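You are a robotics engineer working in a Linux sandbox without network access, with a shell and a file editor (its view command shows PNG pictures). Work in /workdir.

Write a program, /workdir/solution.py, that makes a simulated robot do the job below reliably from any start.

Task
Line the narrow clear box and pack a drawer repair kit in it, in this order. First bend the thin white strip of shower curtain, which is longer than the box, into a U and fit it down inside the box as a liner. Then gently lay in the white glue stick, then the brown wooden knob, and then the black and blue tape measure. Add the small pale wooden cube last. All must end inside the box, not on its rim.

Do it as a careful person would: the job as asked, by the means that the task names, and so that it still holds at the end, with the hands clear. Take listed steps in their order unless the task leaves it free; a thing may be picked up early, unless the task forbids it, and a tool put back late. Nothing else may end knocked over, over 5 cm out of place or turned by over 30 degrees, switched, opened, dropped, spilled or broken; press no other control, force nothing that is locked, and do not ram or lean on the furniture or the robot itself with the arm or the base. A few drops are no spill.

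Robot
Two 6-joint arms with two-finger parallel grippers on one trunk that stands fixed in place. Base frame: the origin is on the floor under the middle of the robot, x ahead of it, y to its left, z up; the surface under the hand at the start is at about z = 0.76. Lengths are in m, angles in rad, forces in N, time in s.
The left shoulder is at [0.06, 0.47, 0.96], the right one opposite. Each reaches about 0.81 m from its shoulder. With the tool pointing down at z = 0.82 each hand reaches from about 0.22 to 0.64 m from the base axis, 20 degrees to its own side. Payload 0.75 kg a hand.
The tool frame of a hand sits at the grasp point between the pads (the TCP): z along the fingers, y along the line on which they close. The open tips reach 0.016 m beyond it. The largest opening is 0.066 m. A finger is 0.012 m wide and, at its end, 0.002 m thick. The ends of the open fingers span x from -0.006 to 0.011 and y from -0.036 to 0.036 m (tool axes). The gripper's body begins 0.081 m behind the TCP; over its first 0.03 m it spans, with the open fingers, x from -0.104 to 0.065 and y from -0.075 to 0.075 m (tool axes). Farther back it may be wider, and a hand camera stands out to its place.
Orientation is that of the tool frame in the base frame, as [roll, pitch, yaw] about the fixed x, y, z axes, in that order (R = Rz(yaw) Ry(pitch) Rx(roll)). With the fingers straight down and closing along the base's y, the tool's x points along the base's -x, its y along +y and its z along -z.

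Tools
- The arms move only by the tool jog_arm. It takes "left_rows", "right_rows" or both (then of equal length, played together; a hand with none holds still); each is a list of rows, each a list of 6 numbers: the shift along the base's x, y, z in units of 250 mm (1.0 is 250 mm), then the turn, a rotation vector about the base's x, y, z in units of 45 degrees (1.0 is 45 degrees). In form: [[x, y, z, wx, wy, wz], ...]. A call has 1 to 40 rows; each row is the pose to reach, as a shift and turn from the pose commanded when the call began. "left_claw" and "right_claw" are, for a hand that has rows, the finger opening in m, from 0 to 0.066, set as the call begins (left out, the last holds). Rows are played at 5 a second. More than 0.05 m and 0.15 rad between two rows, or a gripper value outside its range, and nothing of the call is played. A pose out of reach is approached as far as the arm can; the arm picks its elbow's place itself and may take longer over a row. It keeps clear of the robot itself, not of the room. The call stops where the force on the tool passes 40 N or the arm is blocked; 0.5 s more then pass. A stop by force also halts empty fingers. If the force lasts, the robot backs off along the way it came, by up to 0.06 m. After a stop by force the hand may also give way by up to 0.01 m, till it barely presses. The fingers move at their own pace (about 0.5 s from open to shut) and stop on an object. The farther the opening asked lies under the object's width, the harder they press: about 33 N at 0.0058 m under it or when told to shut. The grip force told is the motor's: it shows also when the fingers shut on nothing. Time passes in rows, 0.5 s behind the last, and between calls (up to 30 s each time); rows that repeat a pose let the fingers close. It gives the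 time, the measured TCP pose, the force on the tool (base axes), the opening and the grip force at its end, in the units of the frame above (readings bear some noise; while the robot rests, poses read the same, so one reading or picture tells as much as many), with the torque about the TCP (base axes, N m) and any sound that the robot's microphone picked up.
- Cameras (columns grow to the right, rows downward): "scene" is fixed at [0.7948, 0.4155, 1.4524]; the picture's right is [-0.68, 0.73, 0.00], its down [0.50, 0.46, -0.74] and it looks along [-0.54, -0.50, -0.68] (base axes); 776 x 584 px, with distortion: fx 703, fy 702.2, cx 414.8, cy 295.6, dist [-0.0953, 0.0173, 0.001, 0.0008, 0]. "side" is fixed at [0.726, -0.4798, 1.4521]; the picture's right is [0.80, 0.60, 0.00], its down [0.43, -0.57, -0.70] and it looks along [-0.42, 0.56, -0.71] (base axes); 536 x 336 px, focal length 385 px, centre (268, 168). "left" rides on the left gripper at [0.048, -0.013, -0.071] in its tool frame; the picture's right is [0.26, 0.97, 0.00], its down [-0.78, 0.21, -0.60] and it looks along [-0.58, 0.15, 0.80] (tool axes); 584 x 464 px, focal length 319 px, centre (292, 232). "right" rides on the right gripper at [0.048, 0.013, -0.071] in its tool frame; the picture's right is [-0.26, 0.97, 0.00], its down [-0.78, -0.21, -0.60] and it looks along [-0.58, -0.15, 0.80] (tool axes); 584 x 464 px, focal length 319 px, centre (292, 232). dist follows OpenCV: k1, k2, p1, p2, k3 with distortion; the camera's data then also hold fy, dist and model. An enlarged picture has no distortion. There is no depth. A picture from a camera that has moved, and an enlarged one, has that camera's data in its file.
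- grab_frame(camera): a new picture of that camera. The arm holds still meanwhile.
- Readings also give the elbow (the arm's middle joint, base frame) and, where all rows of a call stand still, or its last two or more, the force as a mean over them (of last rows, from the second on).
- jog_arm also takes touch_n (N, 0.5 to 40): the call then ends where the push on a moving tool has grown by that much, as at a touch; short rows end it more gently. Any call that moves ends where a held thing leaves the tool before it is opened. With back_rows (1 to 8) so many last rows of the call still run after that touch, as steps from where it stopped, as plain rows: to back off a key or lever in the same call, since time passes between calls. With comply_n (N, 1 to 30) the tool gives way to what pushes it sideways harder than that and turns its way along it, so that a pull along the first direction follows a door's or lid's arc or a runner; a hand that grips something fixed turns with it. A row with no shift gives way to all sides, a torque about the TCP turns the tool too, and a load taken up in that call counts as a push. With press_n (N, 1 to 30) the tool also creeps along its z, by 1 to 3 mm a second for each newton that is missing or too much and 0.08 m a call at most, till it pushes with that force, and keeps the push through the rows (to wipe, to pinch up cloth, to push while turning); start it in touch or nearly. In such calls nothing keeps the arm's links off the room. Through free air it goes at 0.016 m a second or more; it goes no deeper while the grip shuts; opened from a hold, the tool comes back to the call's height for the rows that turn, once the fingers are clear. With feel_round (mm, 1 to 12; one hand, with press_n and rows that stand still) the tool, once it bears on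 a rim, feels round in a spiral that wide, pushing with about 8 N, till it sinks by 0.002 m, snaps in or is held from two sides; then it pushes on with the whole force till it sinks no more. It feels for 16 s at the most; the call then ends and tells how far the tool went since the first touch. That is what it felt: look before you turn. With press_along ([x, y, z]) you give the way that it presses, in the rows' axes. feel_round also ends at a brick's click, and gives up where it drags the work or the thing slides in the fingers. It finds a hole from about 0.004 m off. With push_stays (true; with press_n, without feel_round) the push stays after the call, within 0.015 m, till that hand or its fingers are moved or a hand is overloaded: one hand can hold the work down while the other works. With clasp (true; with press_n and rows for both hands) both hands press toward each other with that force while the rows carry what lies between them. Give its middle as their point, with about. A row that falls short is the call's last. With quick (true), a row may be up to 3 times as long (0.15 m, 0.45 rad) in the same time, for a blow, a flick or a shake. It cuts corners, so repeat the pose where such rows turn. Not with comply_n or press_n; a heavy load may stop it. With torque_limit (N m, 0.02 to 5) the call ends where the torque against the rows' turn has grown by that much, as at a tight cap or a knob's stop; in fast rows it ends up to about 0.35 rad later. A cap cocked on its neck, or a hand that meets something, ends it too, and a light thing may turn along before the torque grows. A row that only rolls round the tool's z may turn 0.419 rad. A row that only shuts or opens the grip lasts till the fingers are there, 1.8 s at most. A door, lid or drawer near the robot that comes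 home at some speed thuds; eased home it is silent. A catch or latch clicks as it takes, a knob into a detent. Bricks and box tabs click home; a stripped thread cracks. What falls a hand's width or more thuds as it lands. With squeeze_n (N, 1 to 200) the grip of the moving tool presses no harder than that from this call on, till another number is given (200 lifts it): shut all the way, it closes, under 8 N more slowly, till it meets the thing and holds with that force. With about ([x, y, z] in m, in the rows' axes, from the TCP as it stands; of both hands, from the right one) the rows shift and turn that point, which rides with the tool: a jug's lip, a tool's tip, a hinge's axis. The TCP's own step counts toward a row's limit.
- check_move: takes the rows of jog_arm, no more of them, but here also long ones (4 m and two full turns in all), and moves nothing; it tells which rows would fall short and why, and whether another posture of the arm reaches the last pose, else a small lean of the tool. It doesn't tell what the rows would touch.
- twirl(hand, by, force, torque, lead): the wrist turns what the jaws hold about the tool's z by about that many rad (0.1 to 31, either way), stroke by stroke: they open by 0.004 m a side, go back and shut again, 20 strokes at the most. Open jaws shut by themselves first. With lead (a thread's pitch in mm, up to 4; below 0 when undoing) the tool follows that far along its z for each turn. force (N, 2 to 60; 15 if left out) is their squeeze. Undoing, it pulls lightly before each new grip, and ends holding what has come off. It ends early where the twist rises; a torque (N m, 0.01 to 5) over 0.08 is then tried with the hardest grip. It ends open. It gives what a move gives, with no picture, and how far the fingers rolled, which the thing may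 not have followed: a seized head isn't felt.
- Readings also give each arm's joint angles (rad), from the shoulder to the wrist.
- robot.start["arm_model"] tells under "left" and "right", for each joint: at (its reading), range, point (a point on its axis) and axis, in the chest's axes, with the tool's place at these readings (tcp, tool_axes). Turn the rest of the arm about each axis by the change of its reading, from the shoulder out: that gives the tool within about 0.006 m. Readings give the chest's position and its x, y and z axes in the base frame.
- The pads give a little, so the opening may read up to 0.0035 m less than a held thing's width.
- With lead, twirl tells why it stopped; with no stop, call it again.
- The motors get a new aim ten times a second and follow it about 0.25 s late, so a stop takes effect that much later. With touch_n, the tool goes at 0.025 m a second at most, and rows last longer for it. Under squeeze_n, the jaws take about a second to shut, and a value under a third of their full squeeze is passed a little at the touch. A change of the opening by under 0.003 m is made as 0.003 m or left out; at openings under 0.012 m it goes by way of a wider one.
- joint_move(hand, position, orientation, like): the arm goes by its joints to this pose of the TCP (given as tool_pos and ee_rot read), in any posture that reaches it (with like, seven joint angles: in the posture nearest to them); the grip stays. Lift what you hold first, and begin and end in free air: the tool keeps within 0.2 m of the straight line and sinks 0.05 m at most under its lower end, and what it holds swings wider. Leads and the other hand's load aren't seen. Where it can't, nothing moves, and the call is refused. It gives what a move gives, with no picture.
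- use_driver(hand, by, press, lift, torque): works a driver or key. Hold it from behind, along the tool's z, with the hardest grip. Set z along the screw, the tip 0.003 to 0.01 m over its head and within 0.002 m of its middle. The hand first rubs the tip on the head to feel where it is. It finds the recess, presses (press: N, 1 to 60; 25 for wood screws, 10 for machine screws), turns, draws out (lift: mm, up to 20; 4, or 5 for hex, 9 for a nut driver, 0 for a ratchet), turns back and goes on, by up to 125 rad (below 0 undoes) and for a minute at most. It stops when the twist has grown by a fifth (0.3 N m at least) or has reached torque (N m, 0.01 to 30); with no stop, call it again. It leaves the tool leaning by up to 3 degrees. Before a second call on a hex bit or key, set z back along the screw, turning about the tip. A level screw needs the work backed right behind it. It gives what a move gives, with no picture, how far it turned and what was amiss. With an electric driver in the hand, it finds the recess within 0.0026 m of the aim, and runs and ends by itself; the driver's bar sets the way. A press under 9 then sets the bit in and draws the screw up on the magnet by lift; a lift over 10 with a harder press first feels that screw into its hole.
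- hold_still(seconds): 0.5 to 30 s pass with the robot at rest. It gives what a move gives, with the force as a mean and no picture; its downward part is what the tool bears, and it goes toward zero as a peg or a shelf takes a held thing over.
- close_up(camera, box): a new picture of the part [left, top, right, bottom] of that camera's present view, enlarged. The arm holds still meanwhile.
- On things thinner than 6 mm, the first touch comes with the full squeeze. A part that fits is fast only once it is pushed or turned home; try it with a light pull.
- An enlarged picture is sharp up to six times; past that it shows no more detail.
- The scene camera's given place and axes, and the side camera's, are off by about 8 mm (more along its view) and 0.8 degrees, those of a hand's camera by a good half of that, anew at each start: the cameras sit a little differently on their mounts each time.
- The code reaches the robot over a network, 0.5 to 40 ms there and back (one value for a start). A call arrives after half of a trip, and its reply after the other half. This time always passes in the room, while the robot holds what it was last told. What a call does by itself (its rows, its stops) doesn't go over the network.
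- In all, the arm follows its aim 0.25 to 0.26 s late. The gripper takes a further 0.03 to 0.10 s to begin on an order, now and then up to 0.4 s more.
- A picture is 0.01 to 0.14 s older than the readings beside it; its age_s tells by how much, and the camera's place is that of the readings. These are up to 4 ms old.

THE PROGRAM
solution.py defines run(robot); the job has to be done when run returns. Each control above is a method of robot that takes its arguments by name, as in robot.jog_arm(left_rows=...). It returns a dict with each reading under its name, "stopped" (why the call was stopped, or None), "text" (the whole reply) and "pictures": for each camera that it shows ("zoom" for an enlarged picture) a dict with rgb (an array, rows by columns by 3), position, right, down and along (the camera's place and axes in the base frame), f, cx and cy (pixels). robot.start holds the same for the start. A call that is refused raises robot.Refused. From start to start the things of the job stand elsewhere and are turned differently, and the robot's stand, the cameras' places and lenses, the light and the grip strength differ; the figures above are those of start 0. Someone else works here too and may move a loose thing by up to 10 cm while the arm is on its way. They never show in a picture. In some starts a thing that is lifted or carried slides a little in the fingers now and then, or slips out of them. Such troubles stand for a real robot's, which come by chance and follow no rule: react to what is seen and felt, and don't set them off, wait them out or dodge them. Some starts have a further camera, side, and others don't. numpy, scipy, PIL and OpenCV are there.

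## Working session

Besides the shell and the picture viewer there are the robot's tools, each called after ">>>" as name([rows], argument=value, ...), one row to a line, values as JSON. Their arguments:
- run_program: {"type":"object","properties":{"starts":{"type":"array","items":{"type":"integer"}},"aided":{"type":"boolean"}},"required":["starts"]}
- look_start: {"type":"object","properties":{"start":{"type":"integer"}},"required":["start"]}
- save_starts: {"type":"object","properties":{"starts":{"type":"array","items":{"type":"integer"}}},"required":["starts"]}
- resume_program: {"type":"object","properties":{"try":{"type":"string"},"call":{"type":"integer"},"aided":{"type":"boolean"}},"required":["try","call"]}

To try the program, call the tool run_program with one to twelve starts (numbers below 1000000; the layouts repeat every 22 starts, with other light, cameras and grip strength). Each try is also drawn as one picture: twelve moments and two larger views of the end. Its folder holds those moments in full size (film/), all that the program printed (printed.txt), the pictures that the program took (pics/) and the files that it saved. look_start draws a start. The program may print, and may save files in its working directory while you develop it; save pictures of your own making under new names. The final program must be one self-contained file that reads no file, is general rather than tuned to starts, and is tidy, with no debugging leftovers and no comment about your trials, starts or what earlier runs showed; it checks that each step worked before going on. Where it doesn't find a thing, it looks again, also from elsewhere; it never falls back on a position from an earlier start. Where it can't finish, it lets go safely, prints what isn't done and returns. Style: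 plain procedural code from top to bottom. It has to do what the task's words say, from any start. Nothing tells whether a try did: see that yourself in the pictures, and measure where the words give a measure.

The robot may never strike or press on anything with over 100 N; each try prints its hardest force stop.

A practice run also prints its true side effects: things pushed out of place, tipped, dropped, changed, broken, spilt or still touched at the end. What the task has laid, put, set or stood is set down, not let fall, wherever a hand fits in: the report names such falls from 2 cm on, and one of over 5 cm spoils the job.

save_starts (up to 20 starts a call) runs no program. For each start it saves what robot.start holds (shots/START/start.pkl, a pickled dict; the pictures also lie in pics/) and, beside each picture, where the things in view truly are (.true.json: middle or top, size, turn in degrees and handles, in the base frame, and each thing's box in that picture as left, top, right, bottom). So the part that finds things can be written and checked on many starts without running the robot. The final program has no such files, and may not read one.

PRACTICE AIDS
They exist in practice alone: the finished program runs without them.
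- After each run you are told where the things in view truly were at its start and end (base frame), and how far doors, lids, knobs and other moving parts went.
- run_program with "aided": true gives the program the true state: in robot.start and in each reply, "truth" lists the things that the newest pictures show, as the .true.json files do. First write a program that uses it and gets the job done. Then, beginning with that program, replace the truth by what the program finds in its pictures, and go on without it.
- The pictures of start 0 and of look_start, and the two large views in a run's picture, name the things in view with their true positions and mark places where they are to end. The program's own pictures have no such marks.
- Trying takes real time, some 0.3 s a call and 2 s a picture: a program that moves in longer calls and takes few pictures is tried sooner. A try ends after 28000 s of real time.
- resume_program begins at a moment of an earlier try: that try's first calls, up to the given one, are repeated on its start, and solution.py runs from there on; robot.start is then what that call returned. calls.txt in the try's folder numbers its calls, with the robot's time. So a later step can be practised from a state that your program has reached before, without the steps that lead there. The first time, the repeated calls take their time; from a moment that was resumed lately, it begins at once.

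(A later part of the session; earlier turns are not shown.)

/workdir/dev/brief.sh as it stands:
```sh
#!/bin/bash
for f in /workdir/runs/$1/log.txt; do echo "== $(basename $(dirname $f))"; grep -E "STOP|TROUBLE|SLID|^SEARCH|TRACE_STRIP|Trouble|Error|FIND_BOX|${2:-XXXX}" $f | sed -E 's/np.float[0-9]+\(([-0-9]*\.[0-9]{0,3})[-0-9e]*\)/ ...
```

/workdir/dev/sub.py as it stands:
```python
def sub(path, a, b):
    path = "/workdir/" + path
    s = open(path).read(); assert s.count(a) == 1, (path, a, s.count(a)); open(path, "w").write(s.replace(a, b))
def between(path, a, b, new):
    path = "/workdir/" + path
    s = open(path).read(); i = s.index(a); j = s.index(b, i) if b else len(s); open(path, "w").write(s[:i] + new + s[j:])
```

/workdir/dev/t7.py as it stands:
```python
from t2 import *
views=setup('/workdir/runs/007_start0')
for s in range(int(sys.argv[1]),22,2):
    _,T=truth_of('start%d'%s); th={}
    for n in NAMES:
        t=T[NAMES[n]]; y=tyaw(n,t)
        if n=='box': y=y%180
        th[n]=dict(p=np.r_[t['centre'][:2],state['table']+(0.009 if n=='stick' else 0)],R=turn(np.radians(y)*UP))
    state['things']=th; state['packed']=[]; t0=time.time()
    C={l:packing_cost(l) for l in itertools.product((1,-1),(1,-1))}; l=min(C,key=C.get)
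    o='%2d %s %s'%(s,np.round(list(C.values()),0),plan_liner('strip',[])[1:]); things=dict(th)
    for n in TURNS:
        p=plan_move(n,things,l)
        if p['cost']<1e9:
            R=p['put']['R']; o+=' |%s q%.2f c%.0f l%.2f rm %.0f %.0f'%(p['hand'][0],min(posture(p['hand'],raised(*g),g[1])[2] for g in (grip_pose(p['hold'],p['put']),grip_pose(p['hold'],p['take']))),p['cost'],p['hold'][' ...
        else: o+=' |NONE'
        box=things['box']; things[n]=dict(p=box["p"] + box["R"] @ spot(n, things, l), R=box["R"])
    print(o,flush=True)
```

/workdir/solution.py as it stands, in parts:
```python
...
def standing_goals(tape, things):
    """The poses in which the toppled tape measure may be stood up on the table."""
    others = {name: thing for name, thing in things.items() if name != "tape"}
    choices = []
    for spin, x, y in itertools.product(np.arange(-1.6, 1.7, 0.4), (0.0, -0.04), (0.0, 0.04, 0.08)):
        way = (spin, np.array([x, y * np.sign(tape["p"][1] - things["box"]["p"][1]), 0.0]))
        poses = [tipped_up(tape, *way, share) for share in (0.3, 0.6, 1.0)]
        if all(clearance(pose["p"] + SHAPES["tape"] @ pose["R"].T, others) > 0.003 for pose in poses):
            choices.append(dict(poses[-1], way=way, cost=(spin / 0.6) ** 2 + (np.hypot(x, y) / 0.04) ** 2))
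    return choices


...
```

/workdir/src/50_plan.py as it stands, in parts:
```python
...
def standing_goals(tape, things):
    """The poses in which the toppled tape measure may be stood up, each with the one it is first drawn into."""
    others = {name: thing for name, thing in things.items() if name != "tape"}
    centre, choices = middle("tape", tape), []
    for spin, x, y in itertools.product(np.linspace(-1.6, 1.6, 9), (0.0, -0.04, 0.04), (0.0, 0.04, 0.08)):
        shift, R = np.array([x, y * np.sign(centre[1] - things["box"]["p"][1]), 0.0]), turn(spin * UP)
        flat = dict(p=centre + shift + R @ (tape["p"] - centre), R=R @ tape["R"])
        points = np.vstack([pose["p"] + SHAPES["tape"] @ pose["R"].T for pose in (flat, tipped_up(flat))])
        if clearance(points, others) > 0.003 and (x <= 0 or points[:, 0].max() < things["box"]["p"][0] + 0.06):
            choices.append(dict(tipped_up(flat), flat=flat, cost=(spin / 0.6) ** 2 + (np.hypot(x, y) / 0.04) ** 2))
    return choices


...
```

```bash
cd /workdir; python3 - <<'E'
import sys; sys.path.insert(0,'dev')
from sub import *
sub('src/50_plan.py','(0.0, -0.04, 0.04)','(0.0, -0.04)')
sub('src/50_plan.py',''' and (x <= 0 or points[:, 0].max() < things["box"]["p"][0] + 0.06):''',':')
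E
cd dev; sed -i "s/state\['packed'\]=\[\];/state['packed']=[]; state['tried']=[];/" t7.py; export OMP_NUM_THREADS=1;  python3 t7.py 0 > /tmp/a0 & python3 t7.py 1 > /tmp/a1; wait; sort -n /tmp/a0 /tmp/a1; cd ..; dev/mk.sh dev/e28.py
```

```text
 0 [28. 25. 22. 23.] (1, 1, 0.35) |r q0.85 c11 l0.30 rm 12 2 |l q0.89 c1 l0.30 rm 12 8 |l q0.94 c10 l0.15 rm 12 2 |r q0.87 c1 l-0.00 rm 12 7
 1 [28. 26. 22. 23.] (1, 1, 0.35) |r q0.85 c11 l0.30 rm 12 2 |l q0.89 c1 l0.30 rm 12 8 |l q0.94 c9 l0.15 rm 12 2 |r q0.87 c1 l-0.00 rm 12 7
 2 [28. 27. 22. 22.] (1, 1, 0.35) |r q0.87 c11 l0.30 rm 12 2 |l q0.91 c1 l0.30 rm 12 8 |l q0.88 c10 l0.15 rm 12 2 |r q1.07 c1 l0.15 rm 11 6
 3 [25. 26. 23. 23.] (1, 1, 0.35) |l q0.93 c9 l-0.00 rm 12 2 |l q0.78 c2 l0.15 rm 12 7 |l q0.88 c9 l-0.00 rm 12 2 |r q1.02 c3 l0.30 rm 11 6
 4 [56. 57. 43. 41.] (1, 1, 0.35) |r q0.96 c9 l-0.00 rm 12 2 |l q0.59 c15 l0.43 rm 12 4 |l q0.75 c17 l0.43 rm 12 0 |r q0.96 c1 l-0.00 rm 12 7
 5 [31. 31. 26. 23.] (1, 1, 0.35) |r q0.98 c9 l-0.00 rm 12 2 |l q0.86 c4 l0.30 rm 12 8 |l q0.80 c10 l0.15 rm 12 2 |r q0.95 c1 l-0.00 rm 12 7
 6 [28. 26. 23. 23.] (1, 1, 0.35) |r q0.85 c11 l0.30 rm 12 2 |l q0.89 c1 l0.30 rm 12 8 |l q0.94 c10 l0.15 rm 12 2 |r q0.87 c1 l-0.00 rm 12 7
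 7 [28. 25. 22. 23.] (1, 1, 0.35) |r q0.85 c11 l0.30 rm 12 2 |l q0.89 c1 l0.30 rm 12 8 |l q0.94 c9 l0.15 rm 12 2 |r q0.87 c1 l-0.00 rm 12 7
 8 [37. 39. 29. 33.] (1, 1, 0.35) |r q0.78 c10 l0.15 rm 12 2 |l q0.86 c4 l0.43 rm 12 7 |l q0.87 c14 l0.30 rm 12 1 |r q1.08 c1 l-0.00 rm 12 7
 9 [24. 26. 21. 20.] (1, 1, 0.35) |l q1.18 c9 l-0.00 rm 12 2 |l q0.91 c1 l-0.00 rm 12 8 |l q1.10 c8 l-0.00 rm 12 2 |r q0.77 c2 l0.15 rm 11 6
10 [34. 32. 27. 24.] (1, 1, 0.35) |r q1.01 c9 l-0.00 rm 12 2 |l q0.78 c4 l0.30 rm 12 8 |l q0.79 c10 l0.15 rm 12 2 |r q0.92 c1 l-0.00 rm 12 7
11 [29. 28. 23. 23.] (1, 1, 0.35) |l q0.85 c9 l-0.00 rm 12 2 |l q0.90 c3 l0.15 rm 12 9 |l q0.94 c9 l0.15 rm 12 2 |r q0.99 c1 l0.15 rm 11 6
12 [40. 44. 32. 28.] (1, 1, 0.35) |l q0.86 c10 l0.15 rm 12 2 |l q0.85 c4 l0.30 rm 12 8 |l q0.76 c11 l0.15 rm 12 2 |r q0.68 c4 l0.30 rm 11 5
13 [28. 25. 22. 23.] (1, 1, 0.35) |r q0.85 c11 l0.30 rm 12 2 |l q0.89 c1 l0.30 rm 12 8 |l q0.94 c9 l0.15 rm 12 2 |r q0.87 c1 l-0.00 rm 12 7
14 [26. 28. 21. 22.] (1, 1, 0.35) |l q0.91 c10 l0.15 rm 12 2 |l q1.05 c1 l0.30 rm 12 8 |l q0.97 c8 l-0.00 rm 12 2 |r q0.90 c2 l0.30 rm 11 6
15 [38. 34. 30. 29.] (1, 1, 0.35) |r q0.95 c9 l-0.00 rm 12 2 |l q0.71 c5 l0.30 rm 12 8 |l q0.75 c14 l0.30 rm 12 1 |r q1.03 c1 l-0.00 rm 12 7
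16 [ 44. 120.  26.  26.] (1, 1, 0.35) |l q0.85 c11 l0.30 rm 12 2 |l q1.14 c1 l0.30 rm 12 8 |l q0.89 c9 l-0.00 rm 12 2 |r q0.73 c5 l0.43 rm 10 4
17 [28. 25. 22. 23.] (1, 1, 0.35) |r q0.85 c11 l0.30 rm 12 2 |l q0.89 c1 l0.30 rm 12 8 |l q0.94 c9 l0.15 rm 12 2 |r q0.87 c1 l-0.00 rm 12 7
18 [25. 27. 21. 21.] (1, 1, 0.35) |l q1.01 c9 l0.15 rm 12 2 |l q1.06 c1 l0.15 rm 12 7 |l q1.11 c8 l-0.00 rm 12 2 |r q0.94 c2 l0.30 rm 11 6
19 [28. 26. 22. 23.] (1, 1, 0.35) |r q0.85 c11 l0.30 rm 12 2 |l q0.89 c1 l0.30 rm 12 8 |l q0.94 c9 l0.15 rm 12 2 |r q0.87 c1 l-0.00 rm 12 7
20 [30. 36. 25. 25.] (1, 1, 0.35) |l q0.95 c9 l-0.00 rm 12 2 |l q0.79 c2 l0.15 rm 12 7 |l q0.81 c9 l-0.00 rm 12 2 |r q0.68 c5 l0.30 rm 11 5
21 [34. 33. 28. 25.] (1, 1, 0.35) |r q0.92 c9 l-0.00 rm 12 2 |l q0.78 c4 l0.30 rm 10 8 |l q0.70 c11 l0.15 rm 12 2 |r q0.89 c1 l-0.00 rm 12 7
```

>>> run_program(starts=[144,145,149,150,151,152,153,154], aided=true)

```text
start 144: the program crashed; ended at 175 s after 134 calls; force stops 0; side effects: none; picture: runs/052_start144/film.png
truly, at the start (base frame, m): shower curtain scrap middle [0.42, -0.15, 0.761], its own corners [[0.314, -0.128, 0.76], [0.318, -0.188, 0.76], [0.526, -0.172, 0.76], [0.522, -0.112, 0.76]], 100% lying open; ring box top [0.463, 0.02, 0.764], turned 100.0 degrees; glue stick middle [0.33, 0.05, 0.774], turned 0.0 degrees; old wooden knob middle [0.331, 0.224, 0.773], turned -45.0 degrees; tape measure middle [0.412, 0.243, 0.793], turned 69.0 degrees; wooden block middle [0.45, -0.229, 0.772], turned 47.0 degrees; ring box middle [0.463, 0.02, 0.79], turned 100.0 degrees; trial board middle [0.33, 0.05, 0.764], turned -90.0 degrees; gem cluster middle [0.574, -0.128, 0.763], turned -15.0 degrees; clear gem middle [0.578, 0.113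, 0.767], turned -137.0 degrees; clear gem middle [0.586, 0.138, 0.767], turned 154.0 degrees; gem cluster middle [0.602, -0.066, 0.763], turned -70.0 degrees; clear gem middle [0.599, 0.097, 0.767], turned -8.0 degrees
truly, at the end (base frame, m): shower curtain scrap middle [0.42, -0.15, 0.761], its own corners [[0.314, -0.128, 0.76], [0.318, -0.188, 0.76], [0.526, -0.172, 0.76], [0.522, -0.112, 0.76]], 100% lying open; ring box top [0.463, 0.02, 0.764], turned 100.0 degrees; glue stick middle [0.33, 0.05, 0.774], turned 0.0 degrees; old wooden knob middle [0.467, -0.02, 0.777], turned 46.0 degrees; tape measure middle [0.39, 0.26, 0.776], turned 59.0 degrees; wooden block middle [0.45, -0.229, 0.772], turned 47.0 degrees; ring box middle [0.463, 0.02, 0.79], turned 100.0 degrees; orange gem middle [0.58, 0.292, 0.767], turned 91.0 degrees; black gem middle [0.582, 0.255, 0.767], turned 67.0 degrees; black gem middle [0.602, 0.281, 0.767], turned -136.0 degrees; blue dish middle [0.605, 0.275, 0.773], turned -90.0 degrees; orange gem middle [0.609, 0.259, 0.767], turned -83.0 degrees; blue gem middle [0.613, 0.302, 0.767], turned -90.0 degrees; trial board middle [0.33, 0.05, 0.764], turned -90.0 degrees; clear gem middle [0.586, 0.138, 0.767], turned 154.0 degrees; black gem middle [0.629, 0.273, 0.767], turned 165.0 degrees
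truly, parts that move: glue gun switch slides from 0 (shut) to 10 (open) mm: 0 at the start, 0 to 0 on the way, 0 at the end
Traceback (most recent call last):
  File "solution.py", line 1485, in run
    try: _run(Spy(robot))
         ~~~~^^^^^^^^^^^^
  File "solution.py", line 1513, in main
    search("tape"); log("OK FALLEN", fallen("tape", things))
    ~~~~~~^^^^^^^^
  File "solution.py", line 1467, in f
    r = g(*a, **k)
  File "solution.py", line 940, in search
    new = look_round(hand, target)
  File "solution.py", line 923, in look_round
    travel(hand, p, R, claw=OPEN)
    ~~~~~~^^^^^^^^^^^^^^^^^^^^^^^
  File "solution.py", line 851, in travel
    go(hand, within_reach(hand, raised(p, R), R), R, **options)
    ~~^^^^^^^^^^^^^^^^^^^^^^^^^^^^^^^^^^^^^^^^^^^^^^^^^^^^^^^^^
  File "solution.py", line 829, in go
    raise Trouble("the %s arm was stopped: %s" % (hand, stopped))
<run_path>.Trouble: the left arm was stopped: out of reach

start 145: the program ran to its end; ended at 326 s after 257 calls; force stops 0; side effects: none; picture: runs/052_start145/film.png
truly, at the start (base frame, m): shower curtain scrap middle [0.37, -0.2, 0.761], its own corners [[0.264, -0.178, 0.76], [0.268, -0.238, 0.76], [0.476, -0.222, 0.76], [0.472, -0.162, 0.76]], 100% lying open; ring box top [0.4, 0.0, 0.764], turned -90.0 degrees; glue stick middle [0.28, 0.0, 0.774], turned 0.0 degrees; old wooden knob middle [0.367, 0.214, 0.773], turned 37.0 degrees; tape measure middle [0.384, 0.288, 0.793], turned 168.0 degrees; wooden block middle [0.454, -0.413, 0.772], turned -78.0 degrees; ring box middle [0.4, 0.0, 0.79], turned -90.0 degrees; trial board middle [0.28, 0.0, 0.764], turned -90.0 degrees; clear gem middle [0.528, 0.063, 0.767], turned -137.0 degrees;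 clear gem middle [0.536, 0.088, 0.767], turned 155.0 degrees; black gem middle [0.532, 0.205, 0.767], turned 67.0 degrees; orange gem middle [0.53, 0.242, 0.767], turned 91.0 degrees; white dish middle [0.555, 0.075, 0.773], turned -90.0 degrees; clear gem middle [0.557, 0.071, 0.767], turned -133.0 degrees; clear gem middle [0.549, 0.047, 0.767], turned -8.0 degrees; clear gem middle [0.564, 0.093, 0.767], turned -67.0 degrees
truly, at the end (base frame, m): shower curtain scrap middle [0.37, -0.2, 0.761], its own corners [[0.264, -0.178, 0.76], [0.268, -0.238, 0.76], [0.476, -0.222, 0.76], [0.472, -0.162, 0.76]], 100% lying open; ring box top [0.4, 0.0, 0.764], turned -90.0 degrees; glue stick middle [0.28, 0.0, 0.774], turned 0.0 degrees; old wooden knob middle [0.397, -0.039, 0.777], turned 78.0 degrees; tape measure middle [0.398, 0.019, 0.797], turned 90.0 degrees; wooden block middle [0.454, -0.413, 0.772], turned -78.0 degrees; ring box middle [0.4, 0.0, 0.79], turned -90.0 degrees; clear gem middle [0.528, 0.063, 0.767], turned -137.0 degrees; trial board middle [0.28, 0.0, 0.764], turned -90.0 degrees; clear gem middle [0.536, 0.088, 0.767], turned 155.0 degrees; clear gem middle [0.549, 0.047, 0.767], turned -8.0 degrees; white dish middle [0.555, 0.075, 0.773], turned -90.0 degrees; clear gem middle [0.557, 0.071, 0.767], turned -133.0 degrees; clear gem middle [0.564, 0.093, 0.767], turned -67.0 degrees; clear gem middle [0.585, 0.077, 0.767], turned -128.0 degrees; black gem middle [0.532, 0.205, 0.767], turned 67.0 degrees

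start 149: the program ran to its end; ended at 289 s after 226 calls; force stops 0; side effects: dish blue was pushed out of place; picture: runs/052_start149/film.png
truly, at the start (base frame, m): shower curtain scrap middle [0.37, -0.2, 0.761], its own corners [[0.264, -0.178, 0.76], [0.268, -0.238, 0.76], [0.476, -0.222, 0.76], [0.472, -0.162, 0.76]], 100% lying open; ring box top [0.4, 0.0, 0.764], turned -90.0 degrees; glue stick middle [0.28, 0.0, 0.774], turned 0.0 degrees; old wooden knob middle [0.421, 0.265, 0.773], turned -40.0 degrees; tape measure middle [0.395, 0.163, 0.793], turned 1.0 degrees; wooden block middle [0.285, -0.27, 0.772], turned 115.0 degrees; ring box middle [0.4, 0.0, 0.79], turned -90.0 degrees; black gem middle [0.532, 0.205, 0.767], turned 67.0 degrees; orange gem middle [0.53, 0.242, 0.767], turned 91.0 degrees; blue dish middle [0.555, 0.225, 0.773], turned -90.0 degrees; black gem middle [0.552, 0.231, 0.767], turned -136.0 degrees; orange gem middle [0.559, 0.209, 0.767], turned -83.0 degrees; clear gem middle [0.536, 0.088, 0.767], turned 155.0 degrees; clear gem middle [0.528, 0.063, 0.767], turned -137.0 degrees; blue gem middle [0.563, 0.252, 0.767], turned -90.0 degrees; white dish middle [0.555, 0.075, 0.773], turned -90.0 degrees
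truly, at the end (base frame, m): shower curtain scrap middle [0.37, -0.2, 0.761], its own corners [[0.264, -0.178, 0.76], [0.268, -0.238, 0.76], [0.476, -0.222, 0.76], [0.472, -0.162, 0.76]], 100% lying open; ring box top [0.4, 0.0, 0.764], turned -90.0 degrees; glue stick middle [0.28, 0.0, 0.774], turned 0.0 degrees; old wooden knob middle [0.408, -0.039, 0.777], turned 13.0 degrees; tape measure middle [0.404, 0.024, 0.797], turned 93.0 degrees; wooden block middle [0.285, -0.27, 0.772], turned 115.0 degrees; ring box middle [0.4, 0.0, 0.79], turned -90.0 degrees; clear gem middle [0.528, 0.063, 0.767], turned -137.0 degrees; trial board middle [0.28, 0.0, 0.764], turned -90.0 degrees; clear gem middle [0.536, 0.088, 0.767], turned 155.0 degrees; clear gem middle [0.549, 0.047, 0.767], turned -8.0 degrees; white dish middle [0.555, 0.075, 0.773], turned -90.0 degrees; clear gem middle [0.557, 0.071, 0.767], turned -133.0 degrees; clear gem middle [0.564, 0.093, 0.767], turned -67.0 degrees; clear gem middle [0.585, 0.077, 0.767], turned -128.0 degrees; gem cluster middle [0.552, -0.116, 0.763], turned -70.0 degrees

start 150: the program ran to its end; ended at 230 s after 190 calls; force stops 0; side effects: none; picture: runs/052_start150/film.png
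truly, at the start (base frame, m): shower curtain scrap middle [0.37, -0.15, 0.761], its own corners [[0.264, -0.128, 0.76], [0.268, -0.188, 0.76], [0.476, -0.172, 0.76], [0.472, -0.112, 0.76]], 100% lying open; ring box top [0.403, 0.059, 0.764], turned -87.0 degrees; glue stick middle [0.28, 0.05, 0.774], turned 0.0 degrees; old wooden knob middle [0.274, 0.209, 0.773], turned 106.0 degrees; tape measure middle [0.395, 0.269, 0.793], turned 14.0 degrees; wooden block middle [0.383, -0.279, 0.772], turned -165.0 degrees; ring box middle [0.403, 0.059, 0.79], turned -87.0 degrees; trial board middle [0.28, 0.05, 0.764], turned -90.0 degrees; gem cluster middle [0.524, -0.128, 0.763], turned -15.0 degrees; gem cluster middle [0.552, -0.066, 0.763], turned -70.0 degrees; clear gem middle [0.528, 0.113, 0.767], turned -137.0 degrees; clear gem middle [0.549, 0.097, 0.767], turned -8.0 degrees; clear gem middle [0.536, 0.138, 0.767], turned 154.0 degrees; white dish middle [0.555, 0.125, 0.773], turned -90.0 degrees; clear gem middle [0.557, 0.121, 0.767], turned -133.0 degrees; gem cluster middle [0.537, -0.287, 0.763], turned 40.0 degrees
truly, at the end (base frame, m): shower curtain scrap middle [0.37, -0.15, 0.761], its own corners [[0.264, -0.128, 0.76], [0.268, -0.188, 0.76], [0.476, -0.172, 0.76], [0.472, -0.112, 0.76]], 100% lying open; ring box top [0.403, 0.059, 0.764], turned -87.0 degrees; glue stick middle [0.28, 0.05, 0.774], turned 0.0 degrees; old wooden knob middle [0.412, 0.021, 0.777], turned -174.0 degrees; tape measure middle [0.407, 0.079, 0.797], turned -86.0 degrees; wooden block middle [0.383, -0.279, 0.772], turned -165.0 degrees; ring box middle [0.403, 0.059, 0.79], turned -87.0 degrees; clear gem middle [0.528, 0.113, 0.767], turned -137.0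 degrees; trial board middle [0.28, 0.05, 0.764], turned -90.0 degrees; clear gem middle [0.536, 0.138, 0.767], turned 154.0 degrees; clear gem middle [0.549, 0.097, 0.767], turned -8.0 degrees; white dish middle [0.555, 0.125, 0.773], turned -90.0 degrees; clear gem middle [0.557, 0.121, 0.767], turned -133.0 degrees; clear gem middle [0.564, 0.143, 0.767], turned -67.0 degrees; clear gem middle [0.585, 0.127, 0.767], turned -128.0 degrees; black gem middle [0.532, 0.255, 0.767], turned 67.0 degrees
truly, parts that move: glue gun switch slides from 0 (shut) to 10 (open) mm: 0 at the start, 0 to 0 on the way, 0 at the end

start 151: the program ran to its end; ended at 278 s after 222 calls; force stops 0; side effects: none; picture: runs/052_start151/film.png
truly, at the start (base frame, m): shower curtain scrap middle [0.37, -0.2, 0.761], its own corners [[0.264, -0.178, 0.76], [0.268, -0.238, 0.76], [0.476, -0.222, 0.76], [0.472, -0.162, 0.76]], 100% lying open; ring box top [0.4, 0.0, 0.764], turned -90.0 degrees; glue stick middle [0.28, 0.0, 0.774], turned 0.0 degrees; old wooden knob middle [0.277, 0.273, 0.773], turned -178.0 degrees; tape measure middle [0.39, 0.215, 0.793], turned 145.0 degrees; wooden block middle [0.305, -0.344, 0.772], turned -66.0 degrees; ring box middle [0.4, 0.0, 0.79], turned -90.0 degrees; trial board middle [0.28, 0.0, 0.764], turned -90.0 degrees; clear gem middle [0.528, 0.063, 0.767], turned -137.0 degrees; clear gem middle [0.536, 0.088, 0.767], turned 154.0 degrees; black gem middle [0.532, 0.205, 0.767], turned 67.0 degrees; white dish middle [0.555, 0.075, 0.773], turned -90.0 degrees; clear gem middle [0.549, 0.047, 0.767], turned -8.0 degrees; clear gem middle [0.557, 0.071, 0.767], turned -133.0 degrees; clear gem middle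 [0.564, 0.093, 0.767], turned -67.0 degrees; orange gem middle [0.53, 0.242, 0.767], turned 91.0 degrees
truly, at the end (base frame, m): shower curtain scrap middle [0.37, -0.2, 0.761], its own corners [[0.264, -0.178, 0.76], [0.268, -0.238, 0.76], [0.476, -0.222, 0.76], [0.472, -0.162, 0.76]], 100% lying open; ring box top [0.4, 0.0, 0.764], turned -90.0 degrees; glue stick middle [0.28, 0.0, 0.774], turned 0.0 degrees; old wooden knob middle [0.404, -0.038, 0.777], turned 153.0 degrees; tape measure middle [0.401, 0.024, 0.797], turned 89.0 degrees; wooden block middle [0.305, -0.344, 0.772], turned -66.0 degrees; ring box middle [0.4, 0.0, 0.79], turned -90.0 degrees; trial board middle [0.28, 0.0, 0.764], turned -90.0 degrees; clear gem middle [0.528, 0.063, 0.767], turned -137.0 degrees; clear gem middle [0.536, 0.088, 0.767], turned 154.0 degrees; clear gem middle [0.549, 0.047, 0.767], turned -8.0 degrees; white dish middle [0.555, 0.075, 0.773], turned -90.0 degrees; clear gem middle [0.557, 0.071, 0.767], turned -133.0 degrees; clear gem middle [0.564, 0.093, 0.767], turned -67.0 degrees; clear gem middle [0.585, 0.077, 0.767], turned -128.0 degrees; black gem middle [0.532, 0.205, 0.767], turned 67.0 degrees

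start 152: the program ran to its end; ended at 287 s after 233 calls; force stops 0; side effects: none; picture: runs/052_start152/film.png
truly, at the start (base frame, m): shower curtain scrap middle [0.42, -0.15, 0.761], its own corners [[0.314, -0.128, 0.76], [0.318, -0.188, 0.76], [0.526, -0.172, 0.76], [0.522, -0.112, 0.76]], 100% lying open; ring box top [0.45, 0.05, 0.764], turned -90.0 degrees; glue stick middle [0.33, 0.05, 0.774], turned 0.0 degrees; old wooden knob middle [0.487, 0.22, 0.773], turned 54.0 degrees; tape measure middle [0.43, 0.337, 0.793], turned -75.0 degrees; wooden block middle [0.352, -0.364, 0.772], turned -122.0 degrees; ring box middle [0.45, 0.05, 0.79], turned -90.0 degrees; trial board middle [0.33, 0.05, 0.764], turned -90.0 degrees; gem cluster middle [0.574, -0.128, 0.763], turned -15.0 degrees; black gem middle [0.582, 0.255, 0.767], turned 67.0 degrees; clear gem middle [0.578, 0.113, 0.767], turned -137.0 degrees; clear gem middle [0.586, 0.138, 0.767], turned 155.0 degrees; orange gem middle [0.58, 0.292, 0.767], turned 91.0 degrees
truly, at the end (base frame, m): shower curtain scrap middle [0.42, -0.15, 0.761], its own corners [[0.314, -0.128, 0.76], [0.318, -0.188, 0.76], [0.526, -0.172, 0.76], [0.522, -0.112, 0.76]], 100% lying open; ring box top [0.45, 0.05, 0.764], turned -90.0 degrees; glue stick middle [0.33, 0.05, 0.774], turned 0.0 degrees; old wooden knob middle [0.448, 0.012, 0.777], turned 82.0 degrees; tape measure middle [0.448, 0.07, 0.797], turned -89.0 degrees; wooden block middle [0.352, -0.364, 0.772], turned -122.0 degrees; ring box middle [0.45, 0.05, 0.79], turned -90.0 degrees; trial board middle [0.33, 0.05, 0.764], turned -90.0 degrees; clear gem middle [0.578, 0.113, 0.767], turned -137.0 degrees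; clear gem middle [0.586, 0.138, 0.767], turned 155.0 degrees; clear gem middle [0.599, 0.097, 0.767], turned -8.0 degrees; white dish middle [0.605, 0.125, 0.773], turned -90.0 degrees; clear gem middle [0.607, 0.121, 0.767], turned -133.0 degrees; clear gem middle [0.614, 0.143, 0.767], turned -67.0 degrees; clear gem middle [0.635, 0.127, 0.767], turned -128.0 degrees; black gem middle [0.582, 0.255, 0.767], turned 67.0 degrees
truly, parts that move: glue gun switch slides from 0 (shut) to 10 (open) mm: 0 at the start, 0 to 0 on the way, 0 at the end

start 153: the program crashed; ended at 390 s after 226 calls; force stops 0; side effects: none; picture: runs/052_start153/film.png
truly, at the start (base frame, m): shower curtain scrap middle [0.37, -0.2, 0.761], its own corners [[0.264, -0.178, 0.76], [0.268, -0.238, 0.76], [0.476, -0.222, 0.76], [0.472, -0.162, 0.76]], 100% lying open; ring box top [0.424, -0.019, 0.764], turned 97.0 degrees; glue stick middle [0.28, 0.0, 0.774], turned 0.0 degrees; old wooden knob middle [0.459, 0.112, 0.773], turned -105.0 degrees; tape measure middle [0.445, 0.201, 0.793], turned -79.0 degrees; wooden block middle [0.444, -0.358, 0.772], turned 120.0 degrees; ring box middle [0.424, -0.019, 0.79], turned 97.0 degrees; trial board middle [0.28, 0.0, 0.764], turned -90.0 degrees; gem cluster middle [0.524, -0.178, 0.763], turned -15.0 degrees; gem cluster middle [0.552, -0.116, 0.763], turned -70.0 degrees; clear gem middle [0.528, 0.063, 0.767], turned -137.0 degrees; clear gem middle [0.549, 0.047, 0.767], turned -8.0 degrees; gem cluster middle [0.537, -0.337, 0.763], turned 40.0 degrees; clear gem middle [0.536, 0.088, 0.767], turned 155.0 degrees; white dish middle [0.555, 0.075, 0.773], turned -90.0 degrees; clear gem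 middle [0.557, 0.071, 0.767], turned -133.0 degrees
truly, at the end (base frame, m): shower curtain scrap middle [0.37, -0.2, 0.761], its own corners [[0.264, -0.178, 0.76], [0.268, -0.238, 0.76], [0.476, -0.222, 0.76], [0.472, -0.162, 0.76]], 100% lying open; ring box top [0.424, -0.019, 0.764], turned 97.0 degrees; glue stick middle [0.28, 0.0, 0.774], turned 0.0 degrees; old wooden knob middle [0.427, -0.058, 0.777], turned -68.0 degrees; tape measure middle [0.338, 0.251, 0.776], turned -46.0 degrees; wooden block middle [0.444, -0.358, 0.772], turned 120.0 degrees; ring box middle [0.424, -0.019, 0.79], turned 97.0 degrees; trial board middle [0.28, 0.0, 0.764], turned -90.0 degrees; gem cluster middle [0.524, -0.178, 0.763], turned -15.0 degrees; gem cluster middle [0.552, -0.116, 0.763], turned -70.0 degrees; clear gem middle [0.528, 0.063, 0.767], turned -137.0 degrees; gem cluster middle [0.537, -0.337, 0.763], turned 40.0 degrees; clear gem middle [0.549, 0.047, 0.767], turned -8.0 degrees; clear gem middle [0.536, 0.088, 0.767], turned 155.0 degrees; clear gem middle [0.557, 0.071, 0.767], turned -133.0 degrees; white dish middle [0.555, 0.075, 0.773], turned -90.0 degrees
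truly, parts that move: glue gun trigger slides from 0 (shut) to 14 (open) mm: -0 at the start, -0 to -0 on the way, -0 at the end
Traceback (most recent call last):
  File "solution.py", line 1485, in run
    try: _run(Spy(robot))
         ~~~~^^^^^^^^^^^^
  File "solution.py", line 1513, in main
    search("tape"); log("OK FALLEN", fallen("tape", things))
    ~~~~~~^^^^^^^^
  File "solution.py", line 1467, in f
    r = g(*a, **k)
  File "solution.py", line 947, in search
    raise Trouble("the %s is not to be seen" % name)
<run_path>.Trouble: the tape is not to be seen

start 154: the program ran to its end; ended at 282 s after 222 calls; force stops 0; side effects: none; picture: runs/052_start154/film.png
truly, at the start (base frame, m): shower curtain scrap middle [0.37, -0.2, 0.761], its own corners [[0.264, -0.178, 0.76], [0.268, -0.238, 0.76], [0.476, -0.222, 0.76], [0.472, -0.162, 0.76]], 100% lying open; ring box top [0.4, 0.0, 0.764], turned -90.0 degrees; glue stick middle [0.28, 0.0, 0.774], turned 0.0 degrees; old wooden knob middle [0.42, 0.259, 0.773], turned -31.0 degrees; tape measure middle [0.333, 0.239, 0.793], turned -162.0 degrees; wooden block middle [0.459, -0.262, 0.772], turned -40.0 degrees; ring box middle [0.4, 0.0, 0.79], turned -90.0 degrees; trial board middle [0.28, 0.0, 0.764], turned -90.0 degrees; gem cluster middle [0.524, -0.178, 0.763], turned -15.0 degrees; clear gem middle [0.528, 0.063, 0.767], turned -137.0 degrees; clear gem middle [0.536, 0.088, 0.767], turned 154.0 degrees; black gem middle [0.532, 0.205, 0.767], turned 67.0 degrees; gem cluster middle [0.552, -0.116, 0.763], turned -70.0 degrees; white dish middle [0.555, 0.075, 0.773], turned -90.0 degrees; orange gem middle [0.53, 0.242, 0.767], turned 91.0 degrees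; clear gem middle [0.549, 0.047, 0.767], turned -8.0 degrees
truly, at the end (base frame, m): shower curtain scrap middle [0.37, -0.2, 0.761], its own corners [[0.264, -0.178, 0.76], [0.268, -0.238, 0.76], [0.476, -0.222, 0.76], [0.472, -0.162, 0.76]], 100% lying open; ring box top [0.4, 0.0, 0.764], turned -90.0 degrees; glue stick middle [0.28, 0.0, 0.774], turned 0.0 degrees; old wooden knob middle [0.41, -0.038, 0.777], turned -48.0 degrees; tape measure middle [0.403, 0.022, 0.797], turned 93.0 degrees; wooden block middle [0.459, -0.262, 0.772], turned -40.0 degrees; ring box middle [0.4, 0.0, 0.79], turned -90.0 degrees; trial board middle [0.28, 0.0, 0.764], turned -90.0 degrees; clear gem middle [0.528, 0.063, 0.767], turned -137.0 degrees; clear gem middle [0.536, 0.088, 0.767], turned 154.0 degrees; clear gem middle [0.549, 0.047, 0.767], turned -8.0 degrees; white dish middle [0.555, 0.075, 0.773], turned -90.0 degrees; clear gem middle [0.557, 0.071, 0.767], turned -133.0 degrees; clear gem middle [0.564, 0.093, 0.767], turned -67.0 degrees; clear gem middle [0.585, 0.077, 0.767], turned -128.0 degrees; black gem middle [0.532, 0.205, 0.767], turned 67.0 degrees
```

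```bash
cd /workdir; dev/brief.sh '052_start1[45][59]' '^OK|^TAKE|^STAND' | cut -c1-1200; tail -32 runs/052_start144/log.txt | head -12| cut -c1-170; grep -A12 "^TAKE ('tape'" runs/052_start149/log.txt | grep -v fit | cut -c1-150; grep -A18 "^SEARCH tape" runs/052_start153/log.txt | cut -c1-150
```

```text
== 052_start145
TAKE ('knob', 'left', 'lean 0.15', 'cost 2.5 room 0.0107 0.0069', (-1, -1)) #73;TAKE ('tape', 'left', 'lean 0.00', 'cost 9.1 room 0.0120 0.0022', (-1, -1)) #114;SEARCH tape #130;SEARCH -> tape;OK FALLEN True;TAKE ('tape', 'left', 'lean 0.80', 'cost 2.0 room 0.0120 0.0120', (-1, -1)) #144;STAND_UP  #155;STOP call 161 stopped in row 6 (left hand): the held thing left the tool;TROUBLE Packing the tape: the tape slipped out of the fingers;SEARCH tape #162;SEARCH -> tape;TAKE ('tape', 'left', 'lean 0.80', 'cost 1.8 room 0.0112 0.0120', (-1, -1)) #178;STAND_UP  #191;SEARCH tape #200;SEARCH -> tape;TAKE ('tape', 'left', 'lean 0.00', 'cost 9.1 room 0.0120 0.0022', (-1, -1)) #214;OK packed;
== 052_start149
TAKE ('knob', 'left', 'lean 0.30', 'cost 1.2 room 0.0120 0.0078', (-1, 1)) #73;TAKE ('tape', 'left', 'lean 0.15', 'cost 9.5 room 0.0120 0.0019', (-1, 1)) #112;SEARCH tape #131;SEARCH -> tape;OK FALLEN True;TAKE ('tape', 'left', 'lean 0.80', 'cost 1.3 room 0.0112 0.0120', (-1, 1)) #147;STAND_UP  #158;SEARCH tape #167;SEARCH -> tape;TAKE ('tape', 'left', 'lean 0.15', 'cost 9.5 room 0.0120 0.0019', (-1, 1)) #181;OK packed;
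  move l [0.41  0.24  0.075] err [-0.4  0.3 -3.9] 0.6 F [ -1.  -0. -13.] gap 0.0317 #124 
  move l [0.41 0.24 0.13] err [ 1.5 -1.2 -0.6] 0.2 F [ -0.  -0. -13.] gap 0.0317 #125 
  move l [0.405 0.246 0.13 ] err [0.7 0.1 5.2] 0.7 F [14. -9. -5.] gap 0.0317 #126 
  move l [0.405 0.246 0.067] err [-1.1 -0.3 -0.8] 0.3 F [-11.   4.   4.] gap 0.0317 #128 
  move l [0.405 0.246 0.037] err [0.1 0.8 0.9] 0.2 F [-3.  2.  6.] gap 0.0317 #129 
  grip l 0.0660 gap 0.0656 #130
  move l [0.377 0.267 0.073] err [ 3.5 -2.5  4.5] 1.3 F [ 10.  -5. -11.] gap 0.0656 #131 
SEARCH tape #131
  move r [ 0.293 -0.361  0.285] err [ 0.1 -1.9 10.2] 1.4 F [12.  5.  4.] gap 0.0659 #132 
  move l [0.38  0.265 0.13 ] err [ 0.1  0.7 -1.2] 0.6 F [ 5.  3. -6.] gap 0.0656 #133 
  move l [0.513 0.29  0.184] err [-119.5  -14.2  -57. ] 54.7 F [-11.   6.   2.] gap 0.0656 #134 out of reach
Traceback (most recent call last):
TAKE ('tape', 'left', 'lean 0.15', 'cost 9.5 room 0.0120 0.0019', (-1, 1)) #112
  move l [0.394 0.161 0.13 ] err [-1.8 -0.5 -2.6] 1.8 F [ 13. -16.  -1.] gap 0.0562 #113 
  move l [0.394 0.161 0.082] err [ 0.2 -0.4  1.8] 0.2 F [ 4. -5. -8.] gap 0.0562 #117 
  look 6 l  box [0.4, 0.0, 0.79] y-90.0 t0 tape [0.395, 0.163, 0.793] y1.0 t1
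  move l [0.396 0.162 0.082] err [-0.5  0.2  1.2] 0.2 F [ 4. -5.  3.] gap 0.0562 #120 
  move l [0.396 0.162 0.034] err [-0.7  0.9 -0.5] 0.3 F [ 1. -3.  6.] gap 0.0562 #121 
  move l [0.396 0.162 0.028] err [ 0.2  1.2 -0. ] 0.2 F [-6.  7.  5.] gap 0.0562 #122 
  grip l 0.0000 gap 0.0316 #123
  move l [0.396 0.162 0.075] err [-1.   0.2 -5.3] 0.8 F [ -1.   0. -12.] gap 0.0316 #124 
  move l [0.396 0.162 0.13 ] err [ 1.5 -1.5  0.2] 0.3 F [  0.   1. -13.] gap 0.0316 #125 
  move l [0.341 0.291 0.13 ] err [ 2.5 -1.3  6.9] 2.6 F [ 1. -2.  2.] gap 0.0316 #126 
--
TAKE ('tape', 'left', 'lean 0.80', 'cost 1.3 room 0.0112 0.0120', (-1, 1)) #147
  move r [ 0.366 -0.275  0.254] err [ 0.4 -0.3 -5.5] 1.3 F [-11.  -7.  -4.] gap 0.0659 #148 
  move l [0.377 0.282 0.13 ] err [-0.5  0.8 -6.6] 0.7 F [-18.   8.   1.] gap 0.0655 #149 
  move l [0.377 0.282 0.051] err [-0.2  0.   1. ] 0.3 F [ 4. -3.  5.] gap 0.0655 #150 
  look 11 l  box [0.4, 0.0, 0.79] y-90.0 t0 tape [0.367, 0.285, 0.776] y82.0 t90
  move l [0.39  0.279 0.051] err [-1.1  0.2 -0.2] 0.6 F [-19.   8.   4.] gap 0.0655 #153 
  move l [0.39  0.279 0.02 ] err [-0.4 -0.7  0.4] 0.3 F [-15.   6.   0.] gap 0.0655 #156 
  move l [0.372 0.282 0.014] err [ 0.4 -0.5 -0.3] 0.2 F [21. -8. -8.] gap 0.0659 #157 
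  grip l 0.0000 gap 0.0651 #158
STAND_UP  #158
  move l [0.376 0.288 0.014] err [-1.2 -1.6 -0.4] 0.4 F [18. -7. -1.] gap 0.0647 #159 
--
TAKE ('tape', 'left', 'lean 0.15', 'cost 9.5 room 0.0120 0.0019', (-1, 1)) #181
  move r [ 0.366 -0.275  0.254] err [-0.5 -0.5 -4.4] 1.5 F [-12.  -8.  -4.] gap 0.0659 #182 
  move l [0.319 0.273 0.13 ] err [-1.2  2.1 -3.4] 0.9 F [-12.   7.   0.] gap 0.0562 #183 
  move l [0.319 0.273 0.082] err [-0.2  0.3 -1.8] 0.2 F [ 9. -5.  1.] gap 0.0562 #185 
  look 16 l  box [0.4, 0.0, 0.79] y-90.0 t0 tape [0.322, 0.279, 0.793] y107.0 t1
  move l [0.32  0.272 0.082] err [0.8 0.4 0.2] 0.6 F [-9.  6.  1.] gap 0.0562 #189 
  move l [0.32  0.272 0.034] err [-0.2  0.5 -0.4] 0.2 F [-6.  4.  4.] gap 0.0562 #191 
  move l [0.32  0.272 0.028] err [ 1.  -0.9  0.2] 0.4 F [2. 0. 7.] gap 0.0562 #192 
  grip l 0.0000 gap 0.032 #193
PUT ('tape',) #193
  move l [0.321 0.271 0.075] err [-2.8  1.5 -3.6] 0.5 F [ -0.   0. -14.] gap 0.032 #194 
SEARCH tape #134
  move r [ 0.293 -0.361  0.283] err [-1.1 -1.7  8.7] 1.4 F [14.  6.  5.] gap 0.0659 #135 
  move l [0.321 0.239 0.13 ] err [-0.   0.5 -2. ] 0.1 F [-0.  0. -9.] gap 0.0656 #136 
  move l [0.447 0.328 0.184] err [-1.1 -2.2 -1.8] 2.8 F [-13.   5.  -3.] gap 0.0656 #137 
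  look 7 l  box [0.424, -0.019, 0.79] y97.0 t0 tape [0.338, 0.251, 0.776] y-46.0 t90
  move l [0.394 0.374 0.184] err [ 2.1 -0.3  4.1] 1.3 F [14. -6.  2.] gap 0.0656 #140 
  look 8 l  box [0.424, -0.019, 0.79] y97.0 t0 tape [0.338, 0.251, 0.776] y-46.0 t90
  move l [0.324 0.376 0.184] err [ 0.6 -0.3  3.1] 0.8 F [13. -4.  1.] gap 0.0656 #143 
  look 9 l  box [0.424, -0.019, 0.79] y97.0 t0 tape [0.338, 0.251, 0.776] y-46.0 t90
  move l [0.27  0.331 0.184] err [ 0.5 -0.1  1.7] 0.6 F [11. -6.  0.] gap 0.0656 #146 
  look 10 l  box [0.424, -0.019, 0.79] y97.0 t0 tape [0.338, 0.251, 0.776] y-46.0 t90
find tape 4 None
find tape 4 None
  move l [0.293 0.361 0.283] err [ 2.3 -0.5 -2.7] 0.5 F [-10.   3.  -7.] gap 0.0656 #149 
  move r [0.286 0.07  0.184] err [ -1.   -3.3 -18.3] 1.5 F [ -7. -17.  -1.] gap 0.0659 #150 
  look 11 r  box [0.424, -0.019, 0.79] y97.0 t0 tape [0.338, 0.251, 0.776] y-46.0 t90
find tape 5 None
find tape 5 None
  move r [ 0.293 -0.361  0.283] err [ 2.2  4.2 16.7] 1.3 F [ 0.  0. -9.] gap 0.0659 #153 
```

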